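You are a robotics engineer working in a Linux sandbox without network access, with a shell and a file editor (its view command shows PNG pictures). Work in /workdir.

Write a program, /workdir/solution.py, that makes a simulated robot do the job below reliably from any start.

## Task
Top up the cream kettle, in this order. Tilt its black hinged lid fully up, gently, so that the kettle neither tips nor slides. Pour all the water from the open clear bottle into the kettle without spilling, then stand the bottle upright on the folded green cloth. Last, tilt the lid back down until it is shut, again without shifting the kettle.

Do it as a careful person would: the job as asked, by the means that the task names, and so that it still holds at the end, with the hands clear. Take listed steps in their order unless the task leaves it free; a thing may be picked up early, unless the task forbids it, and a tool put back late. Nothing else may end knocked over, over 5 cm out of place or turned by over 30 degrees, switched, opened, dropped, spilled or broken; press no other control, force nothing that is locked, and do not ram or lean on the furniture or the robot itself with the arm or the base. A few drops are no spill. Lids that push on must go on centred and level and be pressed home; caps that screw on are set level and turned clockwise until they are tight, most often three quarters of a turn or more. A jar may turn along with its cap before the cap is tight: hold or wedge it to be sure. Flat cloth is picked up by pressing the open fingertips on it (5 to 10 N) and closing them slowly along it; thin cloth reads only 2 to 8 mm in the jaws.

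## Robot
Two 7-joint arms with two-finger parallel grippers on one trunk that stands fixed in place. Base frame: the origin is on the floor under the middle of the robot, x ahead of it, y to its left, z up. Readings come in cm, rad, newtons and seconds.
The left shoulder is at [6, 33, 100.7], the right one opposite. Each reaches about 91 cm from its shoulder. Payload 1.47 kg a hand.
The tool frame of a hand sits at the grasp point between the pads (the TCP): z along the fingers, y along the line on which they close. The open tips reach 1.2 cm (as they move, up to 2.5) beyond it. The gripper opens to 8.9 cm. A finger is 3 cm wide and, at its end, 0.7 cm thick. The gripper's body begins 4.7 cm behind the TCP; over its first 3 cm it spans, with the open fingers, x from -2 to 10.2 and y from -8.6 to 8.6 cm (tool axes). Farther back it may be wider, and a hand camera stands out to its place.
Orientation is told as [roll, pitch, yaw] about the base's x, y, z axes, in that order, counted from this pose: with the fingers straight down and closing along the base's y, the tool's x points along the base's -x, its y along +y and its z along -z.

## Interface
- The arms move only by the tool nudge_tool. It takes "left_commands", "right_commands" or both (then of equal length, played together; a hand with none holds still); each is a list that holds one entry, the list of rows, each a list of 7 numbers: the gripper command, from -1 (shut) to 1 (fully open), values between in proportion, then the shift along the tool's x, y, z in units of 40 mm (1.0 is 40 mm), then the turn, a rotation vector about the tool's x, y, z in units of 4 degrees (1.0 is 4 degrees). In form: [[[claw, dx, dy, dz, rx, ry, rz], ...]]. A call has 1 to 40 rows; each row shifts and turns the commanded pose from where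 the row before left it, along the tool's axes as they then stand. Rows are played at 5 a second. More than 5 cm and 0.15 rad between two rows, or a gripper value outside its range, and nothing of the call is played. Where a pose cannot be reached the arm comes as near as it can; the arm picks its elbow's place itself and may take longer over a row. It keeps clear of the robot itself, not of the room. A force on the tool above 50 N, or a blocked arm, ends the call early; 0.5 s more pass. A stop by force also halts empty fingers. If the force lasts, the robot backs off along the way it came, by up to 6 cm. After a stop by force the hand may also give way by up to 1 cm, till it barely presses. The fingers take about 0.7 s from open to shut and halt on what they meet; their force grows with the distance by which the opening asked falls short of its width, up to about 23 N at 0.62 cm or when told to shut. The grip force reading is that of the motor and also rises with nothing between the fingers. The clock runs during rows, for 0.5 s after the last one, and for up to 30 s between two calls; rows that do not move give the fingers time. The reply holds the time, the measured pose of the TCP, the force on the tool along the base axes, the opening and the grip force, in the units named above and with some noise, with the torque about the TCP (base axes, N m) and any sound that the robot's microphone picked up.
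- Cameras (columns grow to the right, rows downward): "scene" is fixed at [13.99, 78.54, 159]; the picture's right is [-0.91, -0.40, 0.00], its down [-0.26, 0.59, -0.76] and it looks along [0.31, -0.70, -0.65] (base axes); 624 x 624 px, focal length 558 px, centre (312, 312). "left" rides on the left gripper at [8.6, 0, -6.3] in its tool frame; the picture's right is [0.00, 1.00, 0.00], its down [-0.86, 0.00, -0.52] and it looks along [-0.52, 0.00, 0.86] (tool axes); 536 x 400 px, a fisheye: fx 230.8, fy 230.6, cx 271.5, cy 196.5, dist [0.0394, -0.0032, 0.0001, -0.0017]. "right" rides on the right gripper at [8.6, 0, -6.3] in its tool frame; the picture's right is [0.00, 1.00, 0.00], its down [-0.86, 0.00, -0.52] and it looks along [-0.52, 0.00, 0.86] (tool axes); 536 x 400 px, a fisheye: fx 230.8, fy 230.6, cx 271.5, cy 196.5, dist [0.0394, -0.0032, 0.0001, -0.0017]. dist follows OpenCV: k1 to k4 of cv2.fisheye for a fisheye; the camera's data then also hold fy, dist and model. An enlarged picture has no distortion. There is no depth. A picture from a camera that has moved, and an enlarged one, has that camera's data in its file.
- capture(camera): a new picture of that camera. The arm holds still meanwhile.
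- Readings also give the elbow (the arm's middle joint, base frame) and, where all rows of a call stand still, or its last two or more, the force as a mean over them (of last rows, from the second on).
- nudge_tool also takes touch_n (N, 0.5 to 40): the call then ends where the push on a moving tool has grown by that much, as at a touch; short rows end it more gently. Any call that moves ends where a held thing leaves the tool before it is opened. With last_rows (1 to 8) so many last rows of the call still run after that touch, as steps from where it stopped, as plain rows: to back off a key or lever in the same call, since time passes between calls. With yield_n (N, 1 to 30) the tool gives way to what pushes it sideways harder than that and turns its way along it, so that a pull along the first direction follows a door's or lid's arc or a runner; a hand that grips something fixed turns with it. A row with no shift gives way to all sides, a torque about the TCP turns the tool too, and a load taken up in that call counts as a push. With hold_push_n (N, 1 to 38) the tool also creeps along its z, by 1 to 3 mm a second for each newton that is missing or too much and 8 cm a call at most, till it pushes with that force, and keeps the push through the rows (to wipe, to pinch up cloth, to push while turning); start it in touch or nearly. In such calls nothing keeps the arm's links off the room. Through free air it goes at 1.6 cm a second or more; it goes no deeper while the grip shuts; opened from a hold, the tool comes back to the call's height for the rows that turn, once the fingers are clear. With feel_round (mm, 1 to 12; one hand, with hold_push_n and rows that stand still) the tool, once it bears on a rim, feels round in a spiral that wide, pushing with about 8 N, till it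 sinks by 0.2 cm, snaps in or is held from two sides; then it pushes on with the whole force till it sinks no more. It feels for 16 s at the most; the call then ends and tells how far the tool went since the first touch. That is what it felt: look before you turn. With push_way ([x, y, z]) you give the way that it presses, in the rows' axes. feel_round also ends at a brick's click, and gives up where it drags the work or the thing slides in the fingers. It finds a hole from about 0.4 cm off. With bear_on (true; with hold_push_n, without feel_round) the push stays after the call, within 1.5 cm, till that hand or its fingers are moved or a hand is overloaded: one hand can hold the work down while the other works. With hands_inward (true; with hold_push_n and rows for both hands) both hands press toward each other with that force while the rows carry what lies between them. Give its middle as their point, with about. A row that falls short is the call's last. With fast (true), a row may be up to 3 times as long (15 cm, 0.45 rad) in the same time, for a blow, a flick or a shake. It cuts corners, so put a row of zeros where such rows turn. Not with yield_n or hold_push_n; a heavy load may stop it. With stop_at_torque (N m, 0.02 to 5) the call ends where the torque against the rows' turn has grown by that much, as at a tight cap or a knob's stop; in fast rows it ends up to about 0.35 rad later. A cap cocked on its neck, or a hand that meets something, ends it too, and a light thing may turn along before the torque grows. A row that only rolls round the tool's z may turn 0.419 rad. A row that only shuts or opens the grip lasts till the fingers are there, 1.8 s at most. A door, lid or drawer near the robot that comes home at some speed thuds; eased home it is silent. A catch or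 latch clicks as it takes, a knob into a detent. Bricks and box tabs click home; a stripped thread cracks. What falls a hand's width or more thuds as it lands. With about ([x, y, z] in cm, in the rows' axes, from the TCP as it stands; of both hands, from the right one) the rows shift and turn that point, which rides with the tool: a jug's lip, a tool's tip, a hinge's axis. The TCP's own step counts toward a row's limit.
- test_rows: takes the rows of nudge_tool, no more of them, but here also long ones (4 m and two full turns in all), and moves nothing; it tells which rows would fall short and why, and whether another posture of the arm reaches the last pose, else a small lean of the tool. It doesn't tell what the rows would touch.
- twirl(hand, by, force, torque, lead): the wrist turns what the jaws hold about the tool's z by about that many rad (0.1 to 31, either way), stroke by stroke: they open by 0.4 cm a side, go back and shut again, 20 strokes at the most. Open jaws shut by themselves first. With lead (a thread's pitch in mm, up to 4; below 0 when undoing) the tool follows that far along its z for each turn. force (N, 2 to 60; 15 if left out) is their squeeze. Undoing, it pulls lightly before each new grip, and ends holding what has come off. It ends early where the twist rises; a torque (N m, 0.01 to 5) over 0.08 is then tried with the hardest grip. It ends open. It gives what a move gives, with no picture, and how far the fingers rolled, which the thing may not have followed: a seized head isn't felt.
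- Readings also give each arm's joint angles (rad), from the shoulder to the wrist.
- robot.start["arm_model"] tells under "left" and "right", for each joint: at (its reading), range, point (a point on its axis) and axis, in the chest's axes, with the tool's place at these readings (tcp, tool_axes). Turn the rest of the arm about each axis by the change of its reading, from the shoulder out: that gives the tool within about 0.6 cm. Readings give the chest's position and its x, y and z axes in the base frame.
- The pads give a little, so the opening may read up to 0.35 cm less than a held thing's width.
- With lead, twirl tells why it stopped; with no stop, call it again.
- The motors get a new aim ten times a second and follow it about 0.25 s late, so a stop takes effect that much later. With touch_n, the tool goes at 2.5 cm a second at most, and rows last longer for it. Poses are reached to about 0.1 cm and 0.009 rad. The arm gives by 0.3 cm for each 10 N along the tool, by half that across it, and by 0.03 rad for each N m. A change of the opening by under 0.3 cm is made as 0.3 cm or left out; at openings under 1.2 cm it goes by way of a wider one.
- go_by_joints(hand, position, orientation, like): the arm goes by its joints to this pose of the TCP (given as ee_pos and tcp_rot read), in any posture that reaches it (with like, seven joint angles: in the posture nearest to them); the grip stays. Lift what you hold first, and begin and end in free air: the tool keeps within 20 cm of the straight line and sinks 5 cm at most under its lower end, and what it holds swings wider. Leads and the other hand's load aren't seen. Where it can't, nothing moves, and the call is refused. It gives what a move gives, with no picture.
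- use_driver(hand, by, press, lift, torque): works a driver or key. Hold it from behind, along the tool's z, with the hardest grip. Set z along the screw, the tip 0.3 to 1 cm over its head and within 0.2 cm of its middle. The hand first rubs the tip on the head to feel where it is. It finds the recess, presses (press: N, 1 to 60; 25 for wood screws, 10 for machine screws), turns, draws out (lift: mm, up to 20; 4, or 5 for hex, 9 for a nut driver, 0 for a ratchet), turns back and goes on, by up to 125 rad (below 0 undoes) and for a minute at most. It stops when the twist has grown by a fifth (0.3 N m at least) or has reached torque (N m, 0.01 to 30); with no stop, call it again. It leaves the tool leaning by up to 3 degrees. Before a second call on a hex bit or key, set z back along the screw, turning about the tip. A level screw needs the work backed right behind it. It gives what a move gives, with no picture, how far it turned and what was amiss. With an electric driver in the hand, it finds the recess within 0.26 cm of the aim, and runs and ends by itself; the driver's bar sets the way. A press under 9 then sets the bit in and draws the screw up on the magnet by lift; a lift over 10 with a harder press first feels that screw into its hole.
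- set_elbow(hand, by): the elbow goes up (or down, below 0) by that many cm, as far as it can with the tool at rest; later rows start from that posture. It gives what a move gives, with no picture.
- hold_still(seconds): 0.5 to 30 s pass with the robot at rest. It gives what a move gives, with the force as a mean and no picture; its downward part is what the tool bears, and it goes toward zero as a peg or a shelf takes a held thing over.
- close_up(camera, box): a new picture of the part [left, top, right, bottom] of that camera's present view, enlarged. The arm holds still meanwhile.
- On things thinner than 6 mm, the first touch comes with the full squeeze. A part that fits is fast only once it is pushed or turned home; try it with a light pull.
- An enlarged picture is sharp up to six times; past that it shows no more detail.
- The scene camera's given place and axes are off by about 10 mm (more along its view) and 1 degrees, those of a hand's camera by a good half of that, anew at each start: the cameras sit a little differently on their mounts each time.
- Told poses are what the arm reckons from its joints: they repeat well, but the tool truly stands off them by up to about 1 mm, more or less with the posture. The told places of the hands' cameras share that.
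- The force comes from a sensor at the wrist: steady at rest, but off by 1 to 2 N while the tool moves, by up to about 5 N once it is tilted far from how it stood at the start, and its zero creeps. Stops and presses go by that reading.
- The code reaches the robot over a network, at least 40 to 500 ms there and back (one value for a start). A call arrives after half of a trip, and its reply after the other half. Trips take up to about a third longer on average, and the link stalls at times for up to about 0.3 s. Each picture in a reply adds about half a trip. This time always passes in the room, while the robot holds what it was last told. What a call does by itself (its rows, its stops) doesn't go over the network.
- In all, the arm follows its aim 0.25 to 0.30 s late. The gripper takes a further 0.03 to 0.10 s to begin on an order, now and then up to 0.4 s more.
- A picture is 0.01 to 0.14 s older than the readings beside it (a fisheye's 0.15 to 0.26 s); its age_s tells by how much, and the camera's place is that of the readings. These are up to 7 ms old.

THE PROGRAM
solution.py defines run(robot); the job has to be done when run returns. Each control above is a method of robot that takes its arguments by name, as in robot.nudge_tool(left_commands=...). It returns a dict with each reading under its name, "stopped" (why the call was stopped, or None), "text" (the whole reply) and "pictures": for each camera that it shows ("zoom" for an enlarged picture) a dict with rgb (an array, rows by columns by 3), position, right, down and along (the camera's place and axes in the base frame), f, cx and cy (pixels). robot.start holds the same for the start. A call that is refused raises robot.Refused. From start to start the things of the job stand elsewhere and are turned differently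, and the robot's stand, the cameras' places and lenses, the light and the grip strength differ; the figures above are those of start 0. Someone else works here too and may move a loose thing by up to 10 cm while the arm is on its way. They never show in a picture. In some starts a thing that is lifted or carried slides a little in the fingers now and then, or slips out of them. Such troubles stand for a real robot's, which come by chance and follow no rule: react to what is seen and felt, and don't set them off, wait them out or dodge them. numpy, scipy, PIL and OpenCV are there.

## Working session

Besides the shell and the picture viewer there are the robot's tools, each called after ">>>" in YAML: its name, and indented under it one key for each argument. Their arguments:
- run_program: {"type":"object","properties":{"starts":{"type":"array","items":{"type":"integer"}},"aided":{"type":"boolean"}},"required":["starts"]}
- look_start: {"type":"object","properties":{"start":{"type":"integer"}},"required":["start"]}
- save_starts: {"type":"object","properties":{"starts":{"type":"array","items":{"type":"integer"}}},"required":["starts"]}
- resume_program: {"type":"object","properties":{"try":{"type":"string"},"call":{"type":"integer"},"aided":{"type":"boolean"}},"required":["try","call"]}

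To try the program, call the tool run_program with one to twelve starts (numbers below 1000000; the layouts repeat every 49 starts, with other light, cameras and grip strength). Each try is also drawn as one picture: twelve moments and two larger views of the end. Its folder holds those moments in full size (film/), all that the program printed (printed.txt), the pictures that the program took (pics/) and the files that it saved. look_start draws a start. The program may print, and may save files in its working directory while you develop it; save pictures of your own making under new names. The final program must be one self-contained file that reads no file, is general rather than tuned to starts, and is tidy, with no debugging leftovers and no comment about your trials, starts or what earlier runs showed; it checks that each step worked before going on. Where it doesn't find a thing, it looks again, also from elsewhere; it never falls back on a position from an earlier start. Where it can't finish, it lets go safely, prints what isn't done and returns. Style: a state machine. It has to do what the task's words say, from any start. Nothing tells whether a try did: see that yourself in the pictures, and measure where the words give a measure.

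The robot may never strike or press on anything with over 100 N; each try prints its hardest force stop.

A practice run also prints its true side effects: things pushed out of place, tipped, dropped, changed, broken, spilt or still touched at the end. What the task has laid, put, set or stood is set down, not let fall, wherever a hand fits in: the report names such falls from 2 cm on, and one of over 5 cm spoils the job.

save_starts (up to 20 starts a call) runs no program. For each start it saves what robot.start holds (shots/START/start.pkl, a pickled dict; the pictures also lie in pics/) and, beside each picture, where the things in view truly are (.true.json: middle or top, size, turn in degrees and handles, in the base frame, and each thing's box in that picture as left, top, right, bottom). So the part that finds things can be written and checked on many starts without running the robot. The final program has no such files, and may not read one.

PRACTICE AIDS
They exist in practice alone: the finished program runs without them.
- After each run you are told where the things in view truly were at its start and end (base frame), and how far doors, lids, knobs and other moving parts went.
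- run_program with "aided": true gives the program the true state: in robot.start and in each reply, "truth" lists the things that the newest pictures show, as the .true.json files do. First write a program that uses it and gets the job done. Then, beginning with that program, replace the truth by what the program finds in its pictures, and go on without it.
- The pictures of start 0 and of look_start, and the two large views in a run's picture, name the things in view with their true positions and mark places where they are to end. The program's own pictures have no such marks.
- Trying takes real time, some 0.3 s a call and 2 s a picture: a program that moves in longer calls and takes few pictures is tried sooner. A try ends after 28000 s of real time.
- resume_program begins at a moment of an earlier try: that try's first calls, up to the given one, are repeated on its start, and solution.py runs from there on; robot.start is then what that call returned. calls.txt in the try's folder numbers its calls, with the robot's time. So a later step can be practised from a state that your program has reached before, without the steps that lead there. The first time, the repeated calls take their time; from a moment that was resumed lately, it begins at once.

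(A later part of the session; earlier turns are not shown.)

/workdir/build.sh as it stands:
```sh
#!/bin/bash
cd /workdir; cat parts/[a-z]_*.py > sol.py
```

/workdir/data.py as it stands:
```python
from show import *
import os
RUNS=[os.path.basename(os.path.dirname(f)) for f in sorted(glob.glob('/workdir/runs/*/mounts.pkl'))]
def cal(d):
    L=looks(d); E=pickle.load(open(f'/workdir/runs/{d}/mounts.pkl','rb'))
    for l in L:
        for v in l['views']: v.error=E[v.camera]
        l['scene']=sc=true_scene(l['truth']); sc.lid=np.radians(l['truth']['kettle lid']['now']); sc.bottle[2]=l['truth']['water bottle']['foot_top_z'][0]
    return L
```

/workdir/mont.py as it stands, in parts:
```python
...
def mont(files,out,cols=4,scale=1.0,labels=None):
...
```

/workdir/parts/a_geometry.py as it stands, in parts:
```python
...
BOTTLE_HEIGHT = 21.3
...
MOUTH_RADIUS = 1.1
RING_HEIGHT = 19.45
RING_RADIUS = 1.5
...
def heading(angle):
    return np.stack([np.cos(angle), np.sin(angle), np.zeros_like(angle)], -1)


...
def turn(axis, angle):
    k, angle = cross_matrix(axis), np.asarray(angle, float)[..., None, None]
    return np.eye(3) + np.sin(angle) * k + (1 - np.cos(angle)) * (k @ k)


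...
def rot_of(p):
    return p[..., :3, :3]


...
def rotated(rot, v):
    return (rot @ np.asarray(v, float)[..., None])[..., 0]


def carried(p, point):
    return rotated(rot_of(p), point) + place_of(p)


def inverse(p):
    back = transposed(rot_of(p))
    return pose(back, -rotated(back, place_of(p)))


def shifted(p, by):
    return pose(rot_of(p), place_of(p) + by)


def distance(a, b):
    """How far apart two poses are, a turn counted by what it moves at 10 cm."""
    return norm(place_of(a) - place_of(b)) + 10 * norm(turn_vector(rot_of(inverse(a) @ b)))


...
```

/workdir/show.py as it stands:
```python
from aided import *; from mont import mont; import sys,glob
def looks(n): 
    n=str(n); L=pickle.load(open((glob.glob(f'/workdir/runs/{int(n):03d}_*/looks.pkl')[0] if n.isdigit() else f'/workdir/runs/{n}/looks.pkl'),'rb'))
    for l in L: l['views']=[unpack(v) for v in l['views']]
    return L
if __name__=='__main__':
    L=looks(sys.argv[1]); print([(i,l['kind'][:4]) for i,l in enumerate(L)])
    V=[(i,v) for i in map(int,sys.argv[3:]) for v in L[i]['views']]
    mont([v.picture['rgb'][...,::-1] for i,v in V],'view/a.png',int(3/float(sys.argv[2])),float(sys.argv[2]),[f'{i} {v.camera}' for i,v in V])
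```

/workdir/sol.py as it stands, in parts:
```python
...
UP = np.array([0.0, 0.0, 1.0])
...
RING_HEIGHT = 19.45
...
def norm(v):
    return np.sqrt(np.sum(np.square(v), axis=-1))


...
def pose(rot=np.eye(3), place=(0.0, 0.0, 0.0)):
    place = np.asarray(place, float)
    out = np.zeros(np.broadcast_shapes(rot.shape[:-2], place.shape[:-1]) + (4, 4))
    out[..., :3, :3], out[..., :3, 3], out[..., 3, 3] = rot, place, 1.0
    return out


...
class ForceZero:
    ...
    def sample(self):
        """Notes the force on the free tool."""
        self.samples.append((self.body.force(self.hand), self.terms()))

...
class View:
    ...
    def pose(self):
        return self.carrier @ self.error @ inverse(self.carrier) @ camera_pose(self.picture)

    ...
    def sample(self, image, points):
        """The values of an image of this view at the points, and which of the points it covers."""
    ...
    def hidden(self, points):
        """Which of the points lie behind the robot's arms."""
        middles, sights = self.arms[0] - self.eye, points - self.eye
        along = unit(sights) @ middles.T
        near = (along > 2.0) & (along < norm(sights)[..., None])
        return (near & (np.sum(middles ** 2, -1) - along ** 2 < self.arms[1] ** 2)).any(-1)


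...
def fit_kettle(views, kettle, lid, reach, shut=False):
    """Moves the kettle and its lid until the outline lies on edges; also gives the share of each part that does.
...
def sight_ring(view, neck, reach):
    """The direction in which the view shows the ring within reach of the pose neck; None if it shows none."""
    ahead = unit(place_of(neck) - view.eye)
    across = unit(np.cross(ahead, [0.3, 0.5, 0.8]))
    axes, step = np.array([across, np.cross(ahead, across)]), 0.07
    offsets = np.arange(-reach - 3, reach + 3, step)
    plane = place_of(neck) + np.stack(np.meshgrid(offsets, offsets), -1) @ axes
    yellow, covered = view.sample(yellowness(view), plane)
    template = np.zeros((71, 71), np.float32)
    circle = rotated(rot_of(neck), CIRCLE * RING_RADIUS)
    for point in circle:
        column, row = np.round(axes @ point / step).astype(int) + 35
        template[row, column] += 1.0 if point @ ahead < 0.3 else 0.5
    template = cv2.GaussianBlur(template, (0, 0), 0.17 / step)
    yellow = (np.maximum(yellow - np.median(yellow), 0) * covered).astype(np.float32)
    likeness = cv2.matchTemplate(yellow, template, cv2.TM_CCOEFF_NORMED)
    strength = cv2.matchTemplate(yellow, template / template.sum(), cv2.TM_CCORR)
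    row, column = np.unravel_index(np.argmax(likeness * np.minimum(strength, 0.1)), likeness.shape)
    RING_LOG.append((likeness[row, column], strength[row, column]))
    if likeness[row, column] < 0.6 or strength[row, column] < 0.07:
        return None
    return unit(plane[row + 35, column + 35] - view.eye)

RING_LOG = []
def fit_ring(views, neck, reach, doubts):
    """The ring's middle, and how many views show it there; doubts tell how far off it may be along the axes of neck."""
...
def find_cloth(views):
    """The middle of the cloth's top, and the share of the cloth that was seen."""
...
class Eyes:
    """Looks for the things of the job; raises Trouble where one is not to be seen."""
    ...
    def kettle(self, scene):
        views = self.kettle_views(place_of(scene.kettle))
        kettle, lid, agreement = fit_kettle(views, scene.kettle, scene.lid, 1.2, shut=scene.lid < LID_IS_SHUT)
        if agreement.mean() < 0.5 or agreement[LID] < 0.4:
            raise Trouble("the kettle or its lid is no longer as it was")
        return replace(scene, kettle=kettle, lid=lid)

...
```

```bash
cd /workdir; ./build.sh; cat > tr.py <<'EOF'
from data import *
import sol
rng=np.random.default_rng(0); np.set_printoptions(suppress=True,precision=2,linewidth=200)
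for d in RUNS:
    L=cal(d)
    for i,l in enumerate(L):
        t=l['truth']['water bottle']
        if l['kind']=='bottle':
            sol.RING_LOG.clear()
            true=l['scene'].bottle+RING_HEIGHT*UP
            neck=pose(place=true+rng.normal(0,0.4,3)*[1,1,0])
            ring,count=fit_ring(l['views'],neck,3.0,(1.,1.,0.1))
            print(d[4:],i,'bottle',ring-true,count,[(v.camera[0],round(float(norm(v.eye-true))),bool(v.hidden(true)),round(float(a),2),round(float(b),2)) for v,(a,b) in zip(l['views'],sol.RING_LOG)],t['tilt'])
EOF
OMP_NUM_THREADS=1 python tr.py; python - <<'EOF'
import sys; sys.path.insert(0,'/workdir')
from data import *
L=cal('024_start1')
for l in L:
    if l['kind']=='held': print(l['truth']['water bottle']); break
EOF
```

```text
start9 7 bottle [-0.08 -0.03  0.11] 3 [('l', 82, False, 0.83, 0.24), ('r', 33, False, 0.87, 0.2), ('s', 168, False, 0.83, 0.26)] 0
start9 8 bottle [-0.07 -0.17  0.11] 2 [('l', 82, False, 0.84, 0.24), ('r', 13, False, 0.24, 0.07), ('s', 168, False, 0.83, 0.26)] 0
start1 3 bottle [-0.07 -0.12  0.09] 3 [('l', 72, False, 0.81, 0.27), ('r', 75, False, 0.87, 0.25), ('s', 103, False, 0.83, 0.29)] 0
start1 9 bottle [-0.08 -0.11  0.09] 3 [('l', 72, False, 0.81, 0.28), ('r', 75, False, 0.86, 0.25), ('s', 103, False, 0.83, 0.29)] 0
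start1 10 bottle [-0.01 -0.05  0.07] 3 [('l', 33, False, 0.86, 0.18), ('r', 75, False, 0.85, 0.25), ('s', 103, False, 0.83, 0.29)] 0
start1 11 bottle [-0.02  0.    0.09] 3 [('l', 19, False, 0.85, 0.25), ('r', 75, False, 0.87, 0.26), ('s', 103, False, 0.84, 0.3)] 0
start1 12 bottle [-0.07 -0.06  0.13] 3 [('l', 14, False, 0.87, 0.3), ('r', 75, False, 0.87, 0.26), ('s', 103, False, 0.82, 0.29)] 0
start1 13 bottle [-0.03 -0.06  0.13] 3 [('l', 10, False, 0.81, 0.27), ('r', 75, False, 0.87, 0.26), ('s', 103, False, 0.8, 0.29)] 0
start1 28 bottle [-0.1  -0.1   0.05] 3 [('l', 53, False, 0.86, 0.23), ('r', 104, False, 0.87, 0.26), ('s', 83, False, 0.82, 0.2)] 0
start1 34 bottle [-0.08 -0.08  0.05] 3 [('l', 53, False, 0.86, 0.22), ('r', 104, False, 0.87, 0.26), ('s', 83, False, 0.82, 0.21)] 0
start2 3 bottle [-0.03 -0.02  0.07] 3 [('l', 63, False, 0.86, 0.3), ('r', 91, False, 0.87, 0.28), ('s', 102, False, 0.84, 0.17)] 0
start2 9 bottle [-0.02 -0.02  0.05] 3 [('l', 63, False, 0.85, 0.29), ('r', 91, False, 0.87, 0.28), ('s', 102, False, 0.84, 0.17)] 0
start2 10 bottle [ 0.01 -0.02  0.08] 3 [('l', 64, False, 0.86, 0.29), ('r', 33, False, 0.88, 0.22), ('s', 102, False, 0.84, 0.17)] 0
start2 11 bottle [-0.03  0.01  0.1 ] 3 [('l', 63, False, 0.87, 0.3), ('r', 17, False, 0.86, 0.28), ('s', 102, False, 0.85, 0.17)] 0
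start2 12 bottle [-0.06 -0.01  0.05] 2 [('l', 63, False, 0.86, 0.3), ('r', 13, False, 0.54, 0.05), ('s', 102, False, 0.84, 0.17)] 0
start2 13 bottle [-0.06  0.    0.05] 2 [('l', 63, False, 0.86, 0.29), ('r', 9, False, 0.63, 0.07), ('s', 102, False, 0.84, 0.16)] 0
start2 28 bottle [-0.01 -0.    0.06] 3 [('l', 64, False, 0.85, 0.29), ('r', 91, False, 0.87, 0.28), ('s', 102, False, 0.82, 0.16)] 0
start2 29 bottle [0.02 0.09 0.03] 3 [('l', 34, False, 0.83, 0.22), ('r', 91, False, 0.87, 0.27), ('s', 102, False, 0.82, 0.16)] 0
start2 30 bottle [0.07 0.04 0.09] 3 [('l', 17, False, 0.83, 0.27), ('r', 91, False, 0.87, 0.28), ('s', 102, False, 0.83, 0.16)] 0
start2 31 bottle [0.1  0.18 0.05] 3 [('l', 12, False, 0.61, 0.09), ('r', 91, False, 0.86, 0.27), ('s', 102, False, 0.83, 0.16)] 0
start2 32 bottle [ 0.17  0.29 -0.  ] 3 [('l', 8, False, 0.6, 0.08), ('r', 91, False, 0.85, 0.26), ('s', 102, False, 0.83, 0.16)] 0
start2 40 bottle [-0.06 -0.06  0.02] 3 [('l', 51, False, 0.88, 0.24), ('r', 113, False, 0.88, 0.27), ('s', 101, False, 0.81, 0.45)] 0
start2 46 bottle [-0.06 -0.05  0.03] 3 [('l', 51, False, 0.89, 0.25), ('r', 113, False, 0.88, 0.27), ('s', 101, False, 0.83, 0.43)] 0
start21 3 bottle [0.24 0.06 0.08] 3 [('l', 72, False, 0.84, 0.27), ('r', 96, False, 0.86, 0.29), ('s', 112, False, 0.84, 0.16)] 0
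start21 9 bottle [0.28 0.05 0.06] 3 [('l', 72, False, 0.85, 0.28), ('r', 96, False, 0.85, 0.27), ('s', 112, False, 0.84, 0.16)] 0
start21 10 bottle [ 0.34 -0.08  0.02] 3 [('l', 72, False, 0.84, 0.27), ('r', 34, False, 0.84, 0.18), ('s', 112, False, 0.84, 0.16)] 0
start21 11 bottle [0.29 0.01 0.07] 3 [('l', 72, False, 0.86, 0.27), ('r', 18, False, 0.85, 0.27), ('s', 112, False, 0.84, 0.16)] 0
start21 12 bottle [0.27 0.01 0.05] 2 [('l', 72, False, 0.85, 0.27), ('r', 13, False, 0.71, 0.22), ('s', 112, False, 0.83, 0.16)] 0
start21 13 bottle [0.21 0.09 0.11] 3 [('l', 72, False, 0.84, 0.27), ('r', 9, False, 0.61, 0.16), ('s', 112, False, 0.83, 0.16)] 0
start21 28 bottle [0.26 0.11 0.08] 3 [('l', 72, False, 0.85, 0.27), ('r', 96, False, 0.85, 0.27), ('s', 112, False, 0.84, 0.16)] 0
start21 29 bottle [0.29 0.16 0.02] 3 [('l', 35, False, 0.9, 0.21), ('r', 96, False, 0.86, 0.28), ('s', 112, False, 0.83, 0.16)] 0
start21 30 bottle [0.35 0.17 0.02] 3 [('l', 18, False, 0.86, 0.25), ('r', 96, False, 0.85, 0.28), ('s', 112, False, 0.84, 0.16)] 0
start21 31 bottle [0.32 0.16 0.12] 3 [('l', 14, False, 0.8, 0.23), ('r', 96, False, 0.85, 0.27), ('s', 112, False, 0.84, 0.16)] 0
start21 32 bottle [0.33 0.18 0.1 ] 3 [('l', 9, False, 0.64, 0.15), ('r', 96, False, 0.85, 0.28), ('s', 112, False, 0.84, 0.16)] 0
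start21 40 bottle [0.14 0.05 0.03] 3 [('l', 53, False, 0.88, 0.24), ('r', 113, False, 0.87, 0.28), ('s', 115, False, 0.81, 0.21)] 0
start21 46 bottle [0.14 0.05 0.04] 3 [('l', 53, False, 0.88, 0.24), ('r', 113, False, 0.88, 0.28), ('s', 115, False, 0.81, 0.19)] 0
start22 3 bottle [0.08 0.01 0.08] 3 [('l', 70, False, 0.85, 0.27), ('r', 100, False, 0.84, 0.31), ('s', 106, False, 0.82, 0.13)] 0
start22 9 bottle [0.02 0.   0.08] 3 [('l', 70, False, 0.85, 0.27), ('r', 100, False, 0.84, 0.3), ('s', 106, False, 0.83, 0.13)] 0
start22 10 bottle [0.07 0.07 0.01] 3 [('l', 33, False, 0.85, 0.21), ('r', 100, False, 0.84, 0.3), ('s', 106, False, 0.82, 0.13)] 0
start22 11 bottle [0.11 0.03 0.09] 3 [('l', 15, False, 0.83, 0.26), ('r', 100, False, 0.85, 0.3), ('s', 106, False, 0.83, 0.13)] 0
start22 12 bottle [0.14 0.18 0.03] 2 [('l', 13, False, -0.04, -0.0), ('r', 100, False, 0.84, 0.3), ('s', 106, False, 0.84, 0.13)] 0
start22 13 bottle [0.11 0.16 0.03] 2 [('l', 8, False, -0.06, -0.0), ('r', 100, False, 0.84, 0.31), ('s', 106, False, 0.83, 0.16)] 0
start22 28 bottle [-0.    0.05  0.07] 3 [('l', 53, False, 0.86, 0.24), ('r', 104, False, 0.87, 0.26), ('s', 108, False, 0.83, 0.19)] 0
start22 34 bottle [-0.04  0.03  0.07] 3 [('l', 53, False, 0.86, 0.25), ('r', 104, False, 0.87, 0.26), ('s', 108, False, 0.81, 0.23)] 0
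start3 3 bottle [ 0.08 -0.12  0.15] 3 [('l', 76, False, 0.85, 0.25), ('r', 85, False, 0.88, 0.27), ('s', 145, False, 0.86, 0.28)] 0
start3 9 bottle [ 0.03 -0.09  0.16] 3 [('l', 76, False, 0.85, 0.25), ('r', 85, False, 0.88, 0.27), ('s', 145, False, 0.87, 0.28)] 0
start3 10 bottle [0.14 0.02 0.09] 3 [('l', 35, False, 0.86, 0.19), ('r', 85, False, 0.88, 0.27), ('s', 145, False, 0.86, 0.27)] 0
start3 11 bottle [0.19 0.06 0.07] 3 [('l', 18, False, 0.87, 0.26), ('r', 85, False, 0.87, 0.27), ('s', 145, False, 0.86, 0.28)] 0
start3 12 bottle [ 0.18 -0.01  0.19] 3 [('l', 14, False, 0.82, 0.24), ('r', 85, False, 0.88, 0.26), ('s', 145, False, 0.86, 0.28)] 0
start3 13 bottle [0.17 0.04 0.17] 3 [('l', 9, False, 0.74, 0.19), ('r', 85, False, 0.88, 0.26), ('s', 145, False, 0.87, 0.27)] 0
start3 28 bottle [0.1  0.14 0.12] 3 [('l', 51, False, 0.87, 0.22), ('r', 108, False, 0.88, 0.26), ('s', 168, False, 0.83, 0.25)] 0
start3 34 bottle [0.08 0.16 0.15] 3 [('l', 51, False, 0.88, 0.22), ('r', 108, False, 0.88, 0.26), ('s', 168, False, 0.84, 0.25)] 0
start4 3 bottle [-0.07 -0.01  0.1 ] 3 [('l', 68, False, 0.84, 0.3), ('r', 84, False, 0.85, 0.25), ('s', 156, False, 0.84, 0.26)] 0
start4 9 bottle [-0.08 -0.03  0.11] 3 [('l', 68, False, 0.83, 0.3), ('r', 84, False, 0.85, 0.26), ('s', 156, False, 0.85, 0.25)] 0
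start4 10 bottle [-0.01 -0.03  0.09] 3 [('l', 33, False, 0.87, 0.21), ('r', 84, False, 0.85, 0.25), ('s', 156, False, 0.85, 0.25)] 0
start4 11 bottle [-0.03  0.    0.09] 3 [('l', 18, False, 0.84, 0.27), ('r', 84, False, 0.85, 0.25), ('s', 156, False, 0.84, 0.25)] 0
start4 12 bottle [0.01 0.19 0.02] 2 [('l', 14, False, 0.45, 0.11), ('r', 84, False, 0.86, 0.25), ('s', 156, False, 0.84, 0.26)] 0
start4 13 bottle [-0.03  0.17  0.03] 2 [('l', 9, False, 0.55, 0.1), ('r', 84, False, 0.86, 0.25), ('s', 156, False, 0.84, 0.25)] 0
start4 28 bottle [-0.06  0.07  0.07] 3 [('l', 57, False, 0.86, 0.26), ('r', 107, False, 0.87, 0.29), ('s', 175, False, 0.84, 0.25)] 0
start4 34 bottle [-0.06  0.05  0.07] 3 [('l', 57, False, 0.87, 0.27), ('r', 107, False, 0.87, 0.3), ('s', 175, False, 0.84, 0.25)] 0
start40 3 bottle [ 0.09 -0.17  0.09] 3 [('l', 90, False, 0.83, 0.25), ('r', 79, False, 0.86, 0.29), ('s', 96, False, 0.86, 0.19)] 0
start40 9 bottle [ 0.1  -0.19  0.07] 3 [('l', 90, False, 0.83, 0.25), ('r', 79, False, 0.86, 0.29), ('s', 96, False, 0.86, 0.19)] 0
start40 10 bottle [0.24 0.01 0.01] 3 [('l', 34, False, 0.88, 0.22), ('r', 79, False, 0.87, 0.29), ('s', 96, False, 0.86, 0.19)] 0
start40 11 bottle [0.33 0.1  0.05] 3 [('l', 18, False, 0.85, 0.27), ('r', 79, False, 0.86, 0.29), ('s', 96, False, 0.86, 0.19)] 0
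start40 12 bottle [0.27 0.02 0.02] 2 [('l', 14, False, 0.42, 0.1), ('r', 79, False, 0.86, 0.29), ('s', 96, False, 0.86, 0.19)] 0
start40 13 bottle [0.25 0.01 0.02] 2 [('l', 9, False, 0.49, 0.09), ('r', 79, False, 0.88, 0.3), ('s', 96, False, 0.86, 0.19)] 0
start40 28 bottle [0.22 0.01 0.12] 3 [('l', 67, False, 0.84, 0.28), ('r', 90, False, 0.87, 0.28), ('s', 97, False, 0.81, 0.23)] 0
start40 31 bottle [0.24 0.04 0.11] 3 [('l', 67, False, 0.85, 0.29), ('r', 90, False, 0.87, 0.28), ('s', 97, False, 0.79, 0.28)] 0
start40 37 bottle [0.26 0.02 0.11] 3 [('l', 67, False, 0.85, 0.29), ('r', 90, False, 0.87, 0.28), ('s', 97, False, 0.78, 0.27)] 0
start6 3 bottle [ 0.05 -0.07  0.08] 3 [('l', 82, False, 0.85, 0.24), ('r', 85, False, 0.87, 0.25), ('s', 138, False, 0.82, 0.16)] 0
start6 9 bottle [ 0.07 -0.06  0.1 ] 3 [('l', 82, False, 0.86, 0.24), ('r', 85, False, 0.87, 0.25), ('s', 138, False, 0.82, 0.16)] 0
start6 10 bottle [ 0.05 -0.05  0.06] 3 [('l', 82, False, 0.86, 0.25), ('r', 34, False, 0.87, 0.21), ('s', 138, False, 0.81, 0.16)] 0
start6 11 bottle [ 0.07 -0.04  0.1 ] 3 [('l', 82, False, 0.85, 0.24), ('r', 18, False, 0.87, 0.27), ('s', 138, False, 0.82, 0.16)] 0
start6 12 bottle [ 0.02 -0.04  0.08] 2 [('l', 82, False, 0.85, 0.25), ('r', 13, False, 0.62, 0.05), ('s', 138, False, 0.82, 0.16)] 0
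start6 13 bottle [ 0.04 -0.07  0.09] 2 [('l', 82, False, 0.85, 0.24), ('r', 9, False, 0.39, 0.06), ('s', 138, False, 0.81, 0.16)] 0
start6 28 bottle [-0.01  0.02  0.11] 3 [('l', 58, False, 0.87, 0.24), ('r', 93, False, 0.85, 0.23), ('s', 147, False, 0.84, 0.19)] 0
start6 34 bottle [-0.03 -0.02  0.11] 3 [('l', 58, False, 0.87, 0.25), ('r', 93, False, 0.84, 0.23), ('s', 147, False, 0.84, 0.19)] 0
{'name': 'water bottle', 'centre': [51.0, 3.5, 88.5], 'size': [6.4, 6.4, 21.3], 'yaw': -142.0, 'tilt': 0, 'foot_top_z': [77.9, 99.2]}
```

```bash
cd /workdir; sed -i 's/^RING_HEIGHT = 19.45/RING_HEIGHT = 19.53/' parts/a_geometry.py; sed -i 's/likeness\[row, column\] < 0.6 or/likeness[row, column] < 0.68 or/' parts/g_things.py; ./build.sh; cat > tr2.py <<'EOF'
from data import *
import sol
rng=np.random.default_rng(0); np.set_printoptions(suppress=True,precision=2,linewidth=200)
class C:
    def all_close(s,*a): return s.views
for d in RUNS:
    L=cal(d); grip=None; last=None
    for i,l in enumerate(L):
        t=l['truth']['water bottle']
        if l['kind']=='bottle': grip=None
        if l['kind']=='held':
            sol.RING_LOG.clear(); c=C(); c.views=l['views']
            tool=l['frame']@l['grip']
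            if grip is None: grip=l['grip']
            grip=Eyes(c).grip(tool,grip); b=tool@inverse(grip); b0=l['frame']
            print(d[4:],i,'was',rotated(rot_of(b0).T,carried(b0,BOTTLE_HEIGHT/2*UP)-t['centre']),'now',rotated(rot_of(b0).T,carried(b,BOTTLE_HEIGHT/2*UP)-t['centre']),'tilt',round(D(np.arccos(min(1,b0[2,2]))),1),round(D(np.arccos(min(1,b[2,2]))),1),t['tilt'],' '.join(f'{v.camera[0]}{a:.2f}/{b:.2f}' for v,(a,b) in zip(l['views'],sol.RING_LOG)),l['hand'][0])
EOF
OMP_NUM_THREADS=1 python tr2.py
```

```text
Traceback (most recent call last):
  File "/workdir/tr2.py", line 13, in <module>
    tool=l['frame']@l['grip']
                    ~^^^^^^^^
KeyError: 'grip'
```

```bash
cd /workdir; sed -i "s/if l\['kind'\]=='held':/if l['kind']=='held' and 'grip' in l:/" tr2.py; OMP_NUM_THREADS=1 python tr2.py
```

```text
start1 14 was [-0.09  0.01  0.08] now [-0.09  0.01  0.23] tilt 0.2 0.1 0 l0.84/0.35 r0.86/0.26 s0.77/0.26 l
start1 15 was [ 0.05 -0.    0.38] now [ 0.02 -0.    0.19] tilt 0.0 1.7 1 l0.86/0.39 r0.78/0.21 s0.79/0.27 l
start1 17 was [ 0.17 -0.    1.03] now [ 0.13 -0.    0.12] tilt 31.5 31.4 31 l0.80/0.41 r0.82/0.19 s0.83/0.33 l
start1 19 was [0.18 0.02 1.03] now [0.14 0.02 0.27] tilt 57.1 56.7 57 l0.78/0.30 r0.78/0.15 s0.59/0.33 l
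start1 21 was [ 0.18 -0.05  1.03] now [ 0.11 -0.05  0.49] tilt 120.0 119.4 120 l0.74/0.26 r0.85/0.27 s0.35/0.04 l
start1 22 was [ 1.55 -0.01  1.86] now [ 1.53 -0.01  0.62] tilt 0.1 14.1 4 l0.60/0.33 r0.63/0.14 s0.73/0.19 l
start1 24 was [1.53 0.05 1.85] now [1.63 0.05 0.19] tilt 0.1 15.6 4 l0.75/0.23 r0.55/0.13 s0.77/0.21 l
start2 14 was [-0.01  0.    0.1 ] now [-0.04  0.    0.34] tilt 0.3 1.3 1 l0.85/0.28 r0.52/0.10 s0.81/0.18 r
start2 15 was [ 0.04  0.03 -0.01] now [ 0.02  0.03 -0.51] tilt 0.2 0.8 0 l0.61/0.07 r0.45/0.09 s0.74/0.24 r
start2 17 was [ 0.03 -0.   -0.03] now [ 0.03 -0.   -0.3 ] tilt 31.0 31.2 31 l0.37/0.01 r0.51/0.05 s0.81/0.30 r
start2 19 was [ 0.07 -0.02  0.06] now [ 0.07 -0.02 -0.21] tilt 57.7 57.9 57 l0.37/0.01 r0.50/0.05 s0.63/0.24 r
start2 21 was [ 0.08 -0.02  0.02] now [ 0.08 -0.02 -0.24] tilt 119.8 120.0 119 l0.67/0.09 r0.27/0.12 s0.28/0.04 r
start2 22 was [0.05 0.01 0.11] now [0.04 0.01 0.28] tilt 0.1 0.6 0 l0.82/0.26 r0.60/0.21 s0.79/0.18 r
start2 24 was [0.04 0.05 0.15] now [0.01 0.05 0.39] tilt 0.0 1.2 0 l0.84/0.28 r0.52/0.14 s0.79/0.18 r
start2 33 was [0.04 0.11 0.06] now [ 0.03  0.11 -0.11] tilt 0.1 0.5 0 l0.52/0.10 r0.84/0.30 s0.75/0.18 l
start2 34 was [-0.03  0.13  0.05] now [-0.03  0.13 -0.15] tilt 0.1 0.2 0 l0.41/0.11 r0.85/0.25 s0.78/0.20 l
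start2 36 was [-0.03  0.07  0.06] now [-0.04  0.07 -0.22] tilt 0.0 0.5 0 l0.45/0.10 r0.86/0.26 s0.81/0.20 l
start21 14 was [-0.04 -0.01  0.06] now [ 0.   -0.01  0.2 ] tilt 0.2 1.5 0 l0.83/0.26 r0.56/0.13 s0.80/0.16 r
start21 15 was [0.01 0.05 0.14] now [0.04 0.05 0.4 ] tilt 0.1 1.1 0 l0.84/0.25 r0.56/0.13 s0.49/0.09 r
start21 17 was [-0.05 -0.03  0.13] now [ 0.01 -0.03  0.3 ] tilt 31.5 33.6 32 l0.82/0.22 r0.62/0.13 s0.82/0.22 r
start21 19 was [-0.1  -0.08  0.09] now [-0.04 -0.08  0.42] tilt 57.1 59.1 57 l0.90/0.16 r0.62/0.15 s0.82/0.26 r
start21 21 was [-0.08  0.02  0.04] now [-0.05  0.02  0.43] tilt 119.8 120.7 120 l0.79/0.19 r0.64/0.15 s0.61/0.23 r
start21 22 was [ 0.   -0.01  0.1 ] now [ 0.05 -0.01  0.21] tilt 0.1 2.0 0 l0.83/0.27 r0.60/0.14 s0.78/0.16 r
start21 24 was [-0.01 -0.01  0.14] now [ 0.04 -0.01  0.22] tilt 0.1 1.8 0 l0.85/0.27 r0.55/0.14 s0.79/0.16 r
start21 33 was [-0.1   0.14  0.08] now [-0.04  0.14  0.1 ] tilt 0.5 2.3 1 l0.64/0.18 r0.84/0.27 s0.79/0.17 l
start21 34 was [-0.03  0.11  0.06] now [ 0.02  0.11 -0.2 ] tilt 0.3 2.6 1 l0.63/0.18 r0.79/0.24 s0.74/0.16 l
start21 36 was [-0.11  0.14  0.12] now [-0.06  0.14 -0.17] tilt 0.2 2.5 0 l0.64/0.18 r0.86/0.28 s0.75/0.17 l
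start22 14 was [-0.03  0.   -0.04] now [-0.01  0.    0.08] tilt 0.1 0.2 0 r0.83/0.31 s0.79/0.17 l
start22 15 was [ 0.03 -0.05 -0.  ] now [ 0.03 -0.05  0.22] tilt 0.0 0.1 0 r0.82/0.25 s0.75/0.17 l
start22 17 was [-0.05  0.04 -0.04] now [-0.02  0.04  0.02] tilt 31.5 31.5 31 r0.82/0.19 s0.79/0.26 l
start22 19 was [ 0.06  0.12 -0.1 ] now [0.09 0.12 0.2 ] tilt 57.2 57.2 57 r0.73/0.14 s0.82/0.30 l
start22 21 was [ 0.01  0.02 -0.24] now [0.05 0.02 0.39] tilt 120.4 120.3 120 r0.89/0.24 s0.79/0.23 l
start22 22 was [ 0.07 -0.07 -0.11] now [ 0.02 -0.07  0.14] tilt 0.1 0.5 0 r0.84/0.27 s0.78/0.19 l
start22 24 was [ 0.08 -0.03 -0.06] now [ 0.06 -0.03  0.1 ] tilt 0.1 0.3 0 r0.87/0.29 s0.80/0.19 l
start3 14 was [-0.    0.05 -0.05] now [0.01 0.05 0.28] tilt 0.1 0.5 0 l0.70/0.22 r0.88/0.26 s0.83/0.27 l
start3 15 was [ 0.01 -0.    0.02] now [ 0.03 -0.    0.41] tilt 0.0 0.6 0 l0.74/0.19 r0.79/0.26 s0.80/0.27 l
start3 17 was [-0.05  0.01 -0.  ] now [-0.02  0.01  0.34] tilt 31.4 31.3 31 l0.73/0.20 r0.88/0.32 s0.86/0.31 l
start3 19 was [-0.01 -0.03 -0.06] now [ 0.03 -0.03  0.31] tilt 57.4 57.3 57 l0.73/0.21 r0.81/0.29 s0.85/0.37 l
start3 21 was [-0.   -0.04 -0.14] now [ 0.03 -0.04  0.23] tilt 119.7 119.6 120 l0.67/0.20 r0.40/0.06 s0.68/0.23 l
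start3 22 was [-0.07 -0.05 -0.05] now [-0.04 -0.05  0.31] tilt 0.4 1.1 0 l0.74/0.21 r0.85/0.24 s0.80/0.27 l
start3 24 was [-0.08  0.02  0.02] now [-0.05  0.02  0.36] tilt 0.2 1.0 0 l0.74/0.22 r0.86/0.26 s0.80/0.25 l
start4 14 was [0.03 0.07 0.04] now [0.02 0.07 0.07] tilt 0.1 0.4 0 l0.61/0.10 r0.87/0.25 s0.82/0.25 l
start4 15 was [-0.07  0.08 -0.02] now [-0.1   0.08  0.17] tilt 0.1 1.0 1 l0.42/0.07 r0.80/0.28 s0.82/0.30 l
start4 17 was [-0.09  0.14  0.1 ] now [-0.1   0.14  0.24] tilt 31.4 31.4 31 l0.33/0.05 r0.88/0.33 s0.80/0.28 l
start4 19 was [-0.05  0.08  0.05] now [-0.06  0.08  0.26] tilt 57.2 57.2 57 l0.35/0.05 r0.81/0.27 s0.84/0.28 l
start4 21 was [-0.07  0.03  0.12] now [-0.06  0.03  0.45] tilt 120.4 120.4 120 l0.45/0.07 r0.34/0.07 s0.79/0.26 l
start4 22 was [-0.13  0.06  0.04] now [-0.13  0.06  0.07] tilt 0.3 0.5 1 l0.49/0.12 r0.85/0.25 s0.78/0.28 l
start4 24 was [-0.09  0.07 -0.05] now [-0.09  0.07 -0.  ] tilt 0.4 0.4 0 l0.55/0.13 r0.86/0.29 s0.82/0.24 l
start40 14 was [-0.03  0.16 -0.03] now [ 0.01  0.16 -0.08] tilt 0.4 1.3 1 l0.48/0.10 r0.87/0.29 s0.82/0.19 l
start40 15 was [-0.1   0.19 -0.  ] now [-0.04  0.19  0.2 ] tilt 0.1 2.0 0 l0.44/0.14 r0.81/0.23 s0.73/0.19 l
start40 17 was [-0.07  0.09 -0.07] now [-0.02  0.09  0.14] tilt 31.2 31.3 31 l0.32/0.06 r0.86/0.23 s0.78/0.28 l
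start40 19 was [-0.12  0.15 -0.11] now [-0.09  0.15  0.33] tilt 57.3 57.3 58 l0.19/0.11 r0.85/0.23 s0.84/0.33 l
start40 21 was [-0.06  0.01 -0.2 ] now [-0.04  0.01  0.56] tilt 120.6 120.6 121 l0.35/0.10 r0.86/0.35 s0.79/0.25 l
start40 22 was [-0.11  0.1  -0.03] now [-0.03  0.1   0.12] tilt 0.1 3.0 0 l0.53/0.18 r0.85/0.26 s0.74/0.18 l
start40 24 was [-0.06  0.   -0.03] now [0.   0.   0.06] tilt 0.4 2.3 1 l0.58/0.09 r0.87/0.32 s0.75/0.19 l
start6 14 was [ 0.02 -0.01  1.67] now [ 0.02 -0.01  0.18] tilt 0.3 0.2 0 l0.83/0.23 r0.82/0.43 s0.78/0.16 r
start6 15 was [0.17 0.   1.73] now [0.17 0.   0.29] tilt 0.2 1.9 0 l0.78/0.21 r0.76/0.41 s0.77/0.17 r
start6 17 was [ 0.1  -0.04  1.78] now [ 0.1  -0.04  0.4 ] tilt 31.5 31.6 31 l0.76/0.22 r0.78/0.36 s0.77/0.22 r
start6 19 was [ 0.13 -0.    1.77] now [ 0.13 -0.    0.4 ] tilt 57.2 57.1 57 l0.85/0.17 r0.79/0.36 s0.80/0.30 r
start6 21 was [0.2  0.   1.82] now [0.2  0.   0.54] tilt 120.0 119.8 120 l0.59/0.08 r0.73/0.35 s0.74/0.25 r
start6 22 was [0.39 0.01 2.15] now [0.43 0.01 0.3 ] tilt 0.1 4.8 2 l0.83/0.25 r0.76/0.36 s0.79/0.19 r
start6 24 was [ 0.39 -0.    2.16] now [ 0.43 -0.    0.28] tilt 0.0 4.7 2 l0.85/0.25 r0.78/0.34 s0.80/0.18 r
```

```bash
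cd /workdir; python show.py 024_start1 0.9 14 22 24
```

```text
[(0, 'cali'), (1, 'wide'), (2, 'kett'), (3, 'bott'), (4, 'kett'), (5, 'kett'), (6, 'kett'), (7, 'wide'), (8, 'kett'), (9, 'bott'), (10, 'bott'), (11, 'bott'), (12, 'bott'), (13, 'bott'), (14, 'held'), (15, 'held'), (16, 'kett'), (17, 'held'), (18, 'kett'), (19, 'held'), (20, 'kett'), (21, 'held'), (22, 'held'), (23, 'clot'), (24, 'held'), (25, 'clot'), (26, 'wide'), (27, 'kett'), (28, 'bott'), (29, 'kett'), (30, 'kett'), (31, 'kett'), (32, 'wide'), (33, 'kett'), (34, 'bott')]
```

View /workdir/view/a.png

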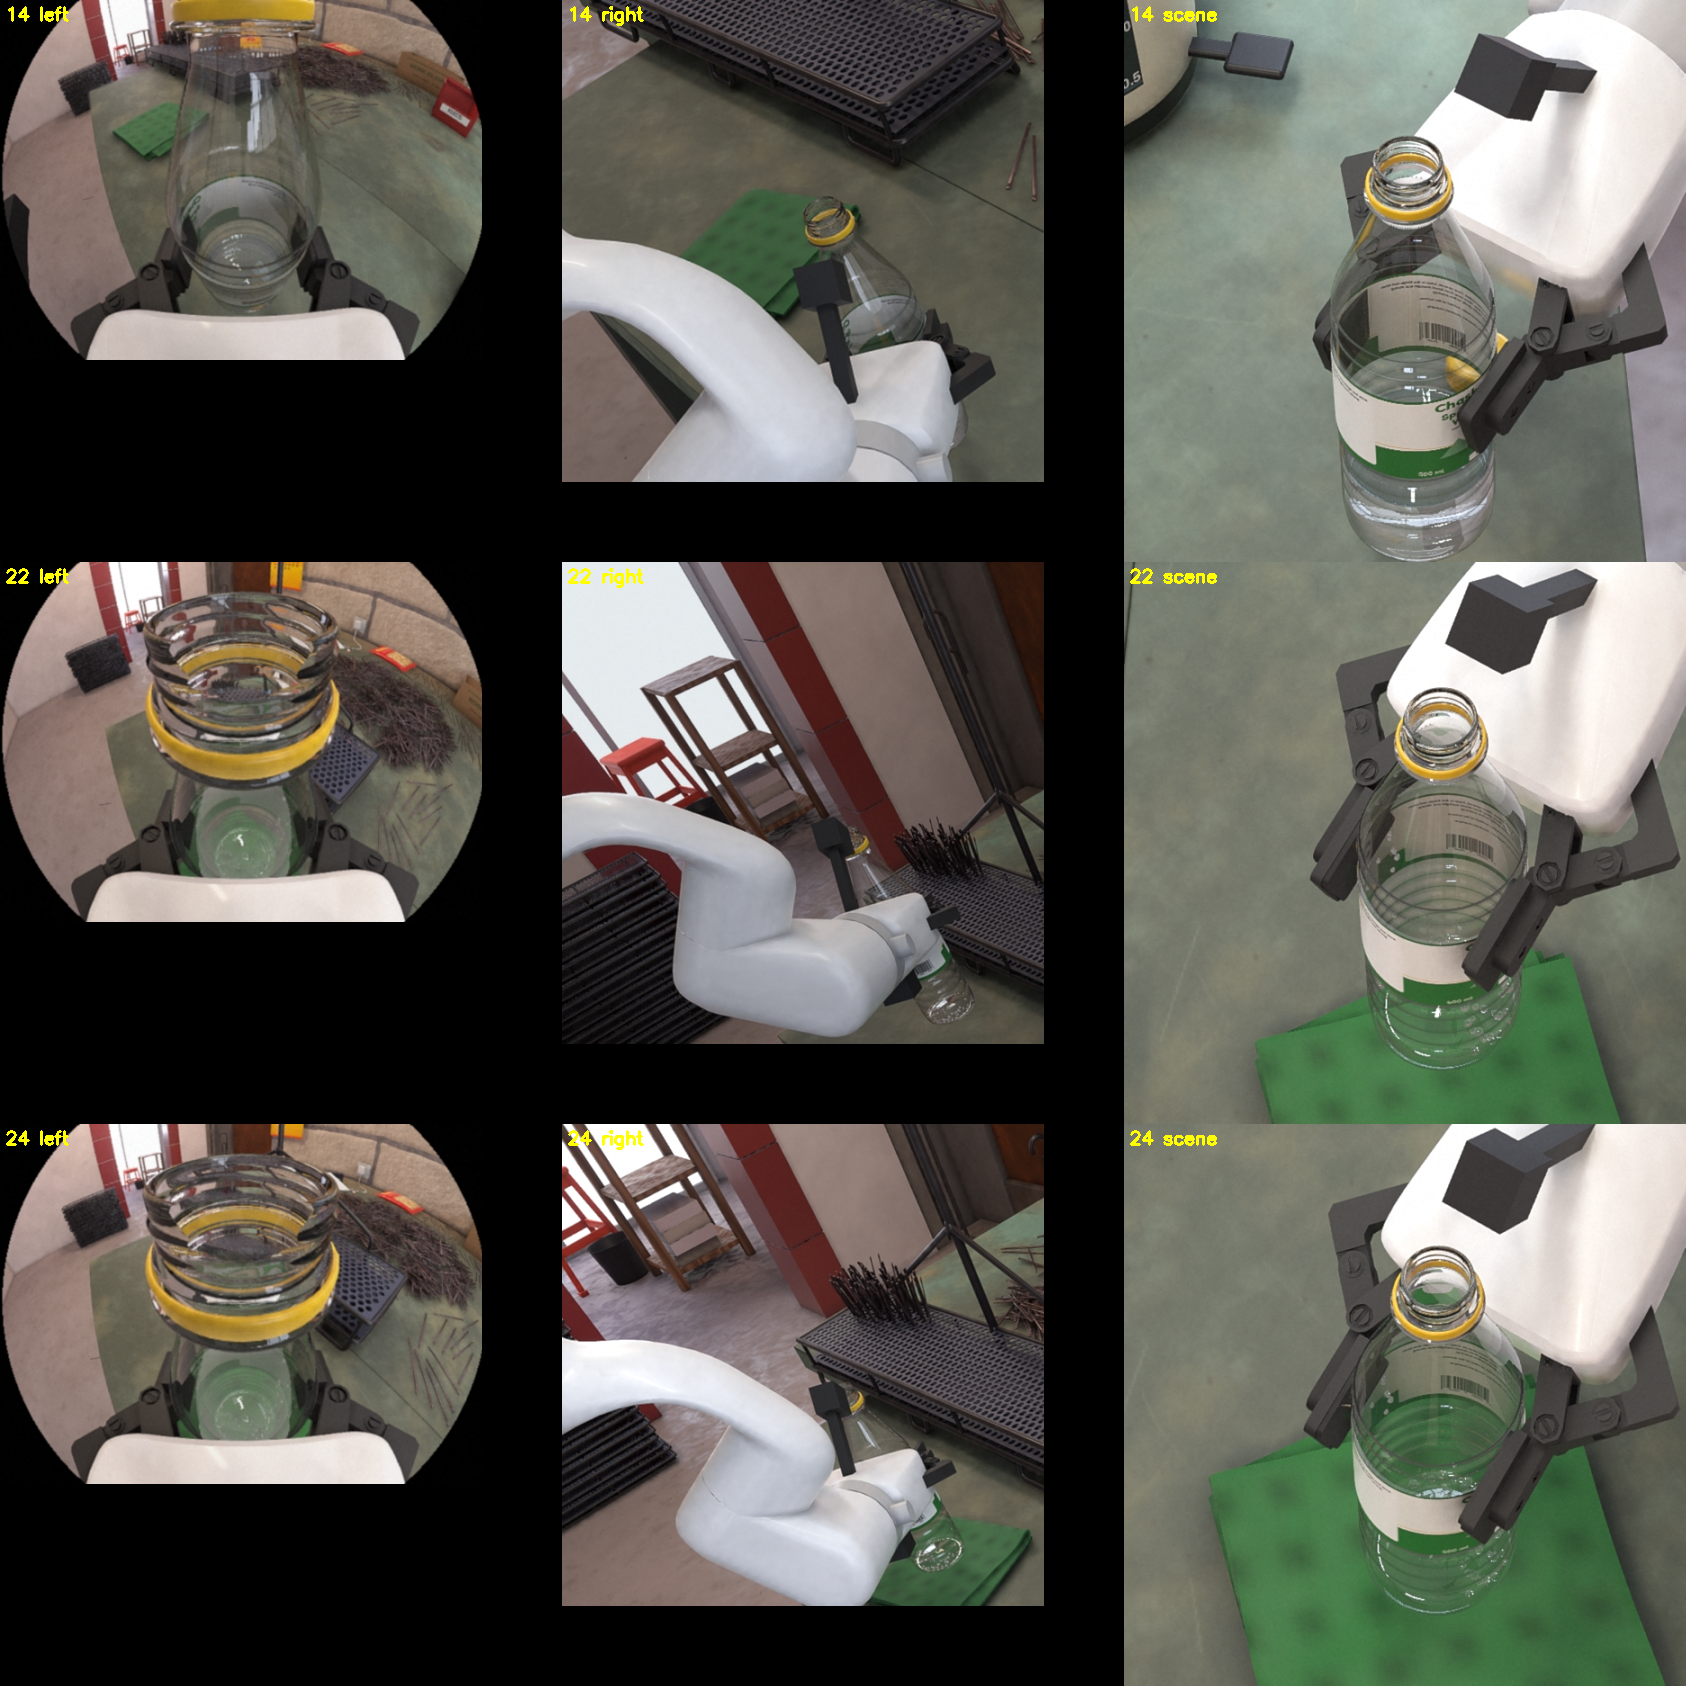

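```bash
cd /workdir; cat > tk3.py <<'EOF'
from data import *
rng=np.random.default_rng(0); np.set_printoptions(suppress=True,precision=2,linewidth=170)
good=[];bad=[]
for d in RUNS[int(sys.argv[1])::2]:
    L=cal(d)
    for i,l in enumerate(L):
        sc=l['scene']
        if l['kind']=='cloth':
            m,s=find_cloth(l['views']); print(d[4:],i,'cloth',m-sc.cloth,round(s,2))
        if l['kind']!='kettle': continue
        K,lid,q=fit_kettle(l['views'],sc.kettle,sc.lid,1.2,shut=sc.lid<LID_IS_SHUT); good.append([*q,q.mean(),D(lid-sc.lid),distance(K,sc.kettle)])
        for r in (rng.uniform(1.5,3),rng.uniform(3,10)):
            K0=shifted(sc.kettle@pose(turn(UP,rng.normal(0,0.1))),r*heading(rng.uniform(0,7)))
            K,lid,q=fit_kettle(l['views'],K0,sc.lid,1.2,shut=sc.lid<LID_IS_SHUT)
            bad.append([r,distance(K,K0),distance(K,sc.kettle),*q,q.mean()])
G=np.array(good);B=np.array(bad)
print('good min',G.min(0),'max',G.max(0))
miss=B[(B[:,1]<1.5)&(B[:,2]>1.0)]; print(len(B),len(miss)); print(miss[np.argsort(-miss[:,-1])][:12])
EOF
(OMP_NUM_THREADS=1 python tk3.py 0 > o0.txt & OMP_NUM_THREADS=1 python tk3.py 1 > o1.txt; wait); cat o0.txt o1.txt; grep -h -E "poured|lighter|weight" runs/024_*/printed.txt | cut -c1-110
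```

```text
start9 12 cloth [-0.8  0.  -0.1] 0.89
start9 13 cloth [ 0.2  0.5 -0.1] 0.86
start2 23 cloth [-0.3 -0.2 -0.1] 0.96
start2 25 cloth [-0.3 -0.2 -0.1] 0.98
start2 35 cloth [-0.3 -0.7 -0.1] 0.8
start2 37 cloth [-0.3 -0.7 -0.1] 0.78
start22 23 cloth [ 0.  -0.2 -0.1] 0.8
start22 25 cloth [ 0.5 -0.2 -0.1] 0.69
start4 23 cloth [ 0.1 -2.2 -0.1] 0.93
start4 25 cloth [ 0.1 -2.2 -0.1] 0.87
start6 23 cloth [-0.3  0.1 -0.1] 0.95
start6 25 cloth [ 0.2 -0.4 -0.1] 0.83
good min [ 0.46  0.69  0.79  0.64  0.73 -2.13  0.07] max [0.99 1.   0.97 0.97 0.96 0.22 0.49]
124 32
[[3.24 1.47 2.39 0.58 0.05 0.32 0.12 0.27]
 [2.83 1.33 2.99 0.23 0.18 0.15 0.48 0.26]
 [2.89 0.54 4.38 0.26 0.1  0.21 0.15 0.18]
 [4.58 0.69 4.96 0.46 0.11 0.03 0.1  0.18]
 [5.72 0.86 5.31 0.25 0.04 0.2  0.16 0.16]
 [6.77 0.69 7.8  0.36 0.02 0.06 0.2  0.16]
 [2.39 1.47 3.84 0.13 0.04 0.1  0.26 0.13]
 [4.31 1.05 5.58 0.2  0.04 0.09 0.2  0.13]
 [5.69 0.97 6.15 0.21 0.   0.19 0.13 0.13]
 [4.14 1.15 4.58 0.14 0.11 0.1  0.16 0.13]
 [5.77 0.36 6.45 0.23 0.04 0.16 0.07 0.12]
 [2.23 0.69 3.66 0.19 0.08 0.07 0.15 0.12]]
start1 23 cloth [-0.7  0.1 -0.1] 0.86
start1 25 cloth [-0.7  0.1 -0.1] 0.71
start21 23 cloth [ 0.1 -0.2 -0.1] 0.98
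start21 25 cloth [ 0.1 -0.2 -0.1] 0.98
start21 35 cloth [ 0.1 -0.7 -0.1] 0.73
start21 37 cloth [ 0.1 -0.7 -0.1] 0.67
start3 23 cloth [-0.5 -1.3 -0.1] 0.91
start3 25 cloth [-0.5 -1.8 -0.1] 0.83
start40 23 cloth [-0.3 -0.7 -0.1] 0.88
start40 25 cloth [-0.3 -1.2 -0.1] 0.8
good min [ 0.38  0.81  0.13  0.64  0.67 -1.09  0.11] max [1.   1.   0.95 0.97 0.94 2.36 0.58]
108 37
[[ 2.57  1.07  2.12  0.54  0.12  0.44  0.19  0.32]
 [ 1.93  1.39  2.09  0.53  0.18  0.13  0.34  0.3 ]
 [ 2.72  1.05  2.19  0.44  0.09  0.14  0.09  0.19]
 [ 8.37  1.05  8.89  0.51  0.05  0.07  0.08  0.18]
 [ 9.87  1.33 12.1   0.29  0.23  0.08  0.09  0.17]
 [ 5.3   1.39  5.83  0.33  0.02  0.2   0.1   0.16]
 [ 8.77  1.39  9.98  0.34  0.02  0.2   0.07  0.16]
 [ 2.97  1.36  4.35  0.13  0.1   0.14  0.22  0.15]
 [ 3.51  1.19  5.38  0.17  0.05  0.13  0.23  0.14]
 [ 4.31  0.88  4.53  0.27  0.    0.07  0.2   0.13]
 [ 5.72  1.17  5.16  0.19  0.08  0.05  0.18  0.13]
 [ 7.    1.17  8.39  0.3   0.    0.11  0.08  0.12]]
    weight 1.79 
    poured [-0.11  0.27 -0.15] [-0.13  0.24 -0.16] [-0.13  0.23 -0.18] [ 0.8   0.78 -0.18  1.21 -2.29  0.56  0
    lighter 1.11 
    empty weight 0.74 
    weight 1.76 
    poured [-0.15  0.28 -0.65] [-0.16  0.28 -0.61] [-0.14  0.3  -0.64] [ 0.6   0.53 -0.94  1.41  1.31  1.36  1
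    lighter 0.45 
    empty weight 0.51 
    weight 0.77 
    empty weight 0.33 
    weight 1.6 
    poured [ 0.71 -0.3  -0.69] [ 0.72 -0.28 -0.69] [ 0.71 -0.28 -0.68] [ 0.48  0.73 -0.36  0.91 -0.61  1.36 -1
    lighter 0.67 
    empty weight 0.39 
    weight 0.71 
    empty weight 0.67 
    weight 1.97 
    poured [1.12 0.75 0.69] [1.13 0.77 0.69] [1.13 0.79 0.7 ] [ 0.61  1.6  -1.76  0.86  0.39 -0.59 -0.61] [ 0.
    lighter 1.15 
    empty weight 0.34 
    weight 1.36 
    poured [ 2.53 -3.62  1.99] [ 2.53 -3.62  2.  ] [ 2.54 -3.62  2.01] [ 0.65  1.53  1.48  0.99 -0.45 -0.57  0
    lighter 0.88 
    empty weight 0.67 
    weight 1.65 
    poured [ 1.71 -1.42 -2.06] [ 1.73 -1.41 -2.07] [ 1.7  -1.4  -2.06] [ 0.64  0.88  0.29  1.53 -0.45 -0.93  2
    lighter 0.81 
    empty weight 0.72 
    weight 1.64 
    poured [-2.78 -3.23  0.49] [-2.8  -3.24  0.52] [-2.76 -3.25  0.52] [ 0.62  1.05  0.65  0.94 -2.42  1.14 -0
    lighter 0.87 
    empty weight 0.72 
    weight 1.53 
    poured [-0.57  0.49 -0.6 ] [-0.59  0.47 -0.58] [-0.6   0.47 -0.6 ] [-0.44  0.28 -0.11  2.07  1.69  1.64 -0
    lighter 0.74 
    empty weight 0.54 
```

```bash
cd /workdir; cat > tc.py <<'EOF'
from data import *
ims=[]
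for d,i in (('024_start4',1),('024_start4',23),('024_start3',25),('024_start40',25)):
    l=cal(d)[i]; c=l['scene'].cloth; t=l['truth']['folded cleaning cloth']; m,s=find_cloth(l['views']); print(t,m,s)
    o=np.arange(-16,16,0.1); grid=c+np.stack(np.broadcast_arrays(-o[:,None],-o,0.),-1)
    for v in l['views']:
        im=v.sample(v.picture['rgb'],grid)[0][...,::-1].copy(); im[v.hidden(grid)]//=2
        cv2.circle(im,(160,160),3,(0,0,255),-1); cv2.circle(im,(int(160-(m-c)[1]*10),int(160-(m-c)[0]*10)),3,(255,0,0),-1); ims.append(im)
mont(ims,'view/a.png',6,0.9,['']*len(ims))
EOF
python tc.py
```

```text
{'name': 'folded cleaning cloth', 'centre': [64.9, 37.2, 77.0], 'size': [16.1, 16.8, 2.0], 'yaw': -104.0, 'tilt': 0, 'foot_top_z': [75.9, 78.1]} [64.5 36.  78. ] 0.9218934911242603
{'name': 'folded cleaning cloth', 'centre': [64.9, 37.2, 77.0], 'size': [16.1, 16.8, 2.0], 'yaw': -104.0, 'tilt': 0, 'foot_top_z': [75.9, 78.1]} [65. 35. 78.] 0.9266272189349113
{'name': 'folded cleaning cloth', 'centre': [56.0, 39.8, 77.0], 'size': [16.1, 16.8, 2.0], 'yaw': -5.0, 'tilt': 0, 'foot_top_z': [75.9, 78.1]} [55.5 38.  78. ] 0.829585798816568
{'name': 'folded cleaning cloth', 'centre': [64.8, 16.7, 77.0], 'size': [16.1, 16.8, 2.0], 'yaw': 178.0, 'tilt': 0, 'foot_top_z': [75.9, 78.1]} [64.5 15.5 78. ] 0.7964497041420119
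```

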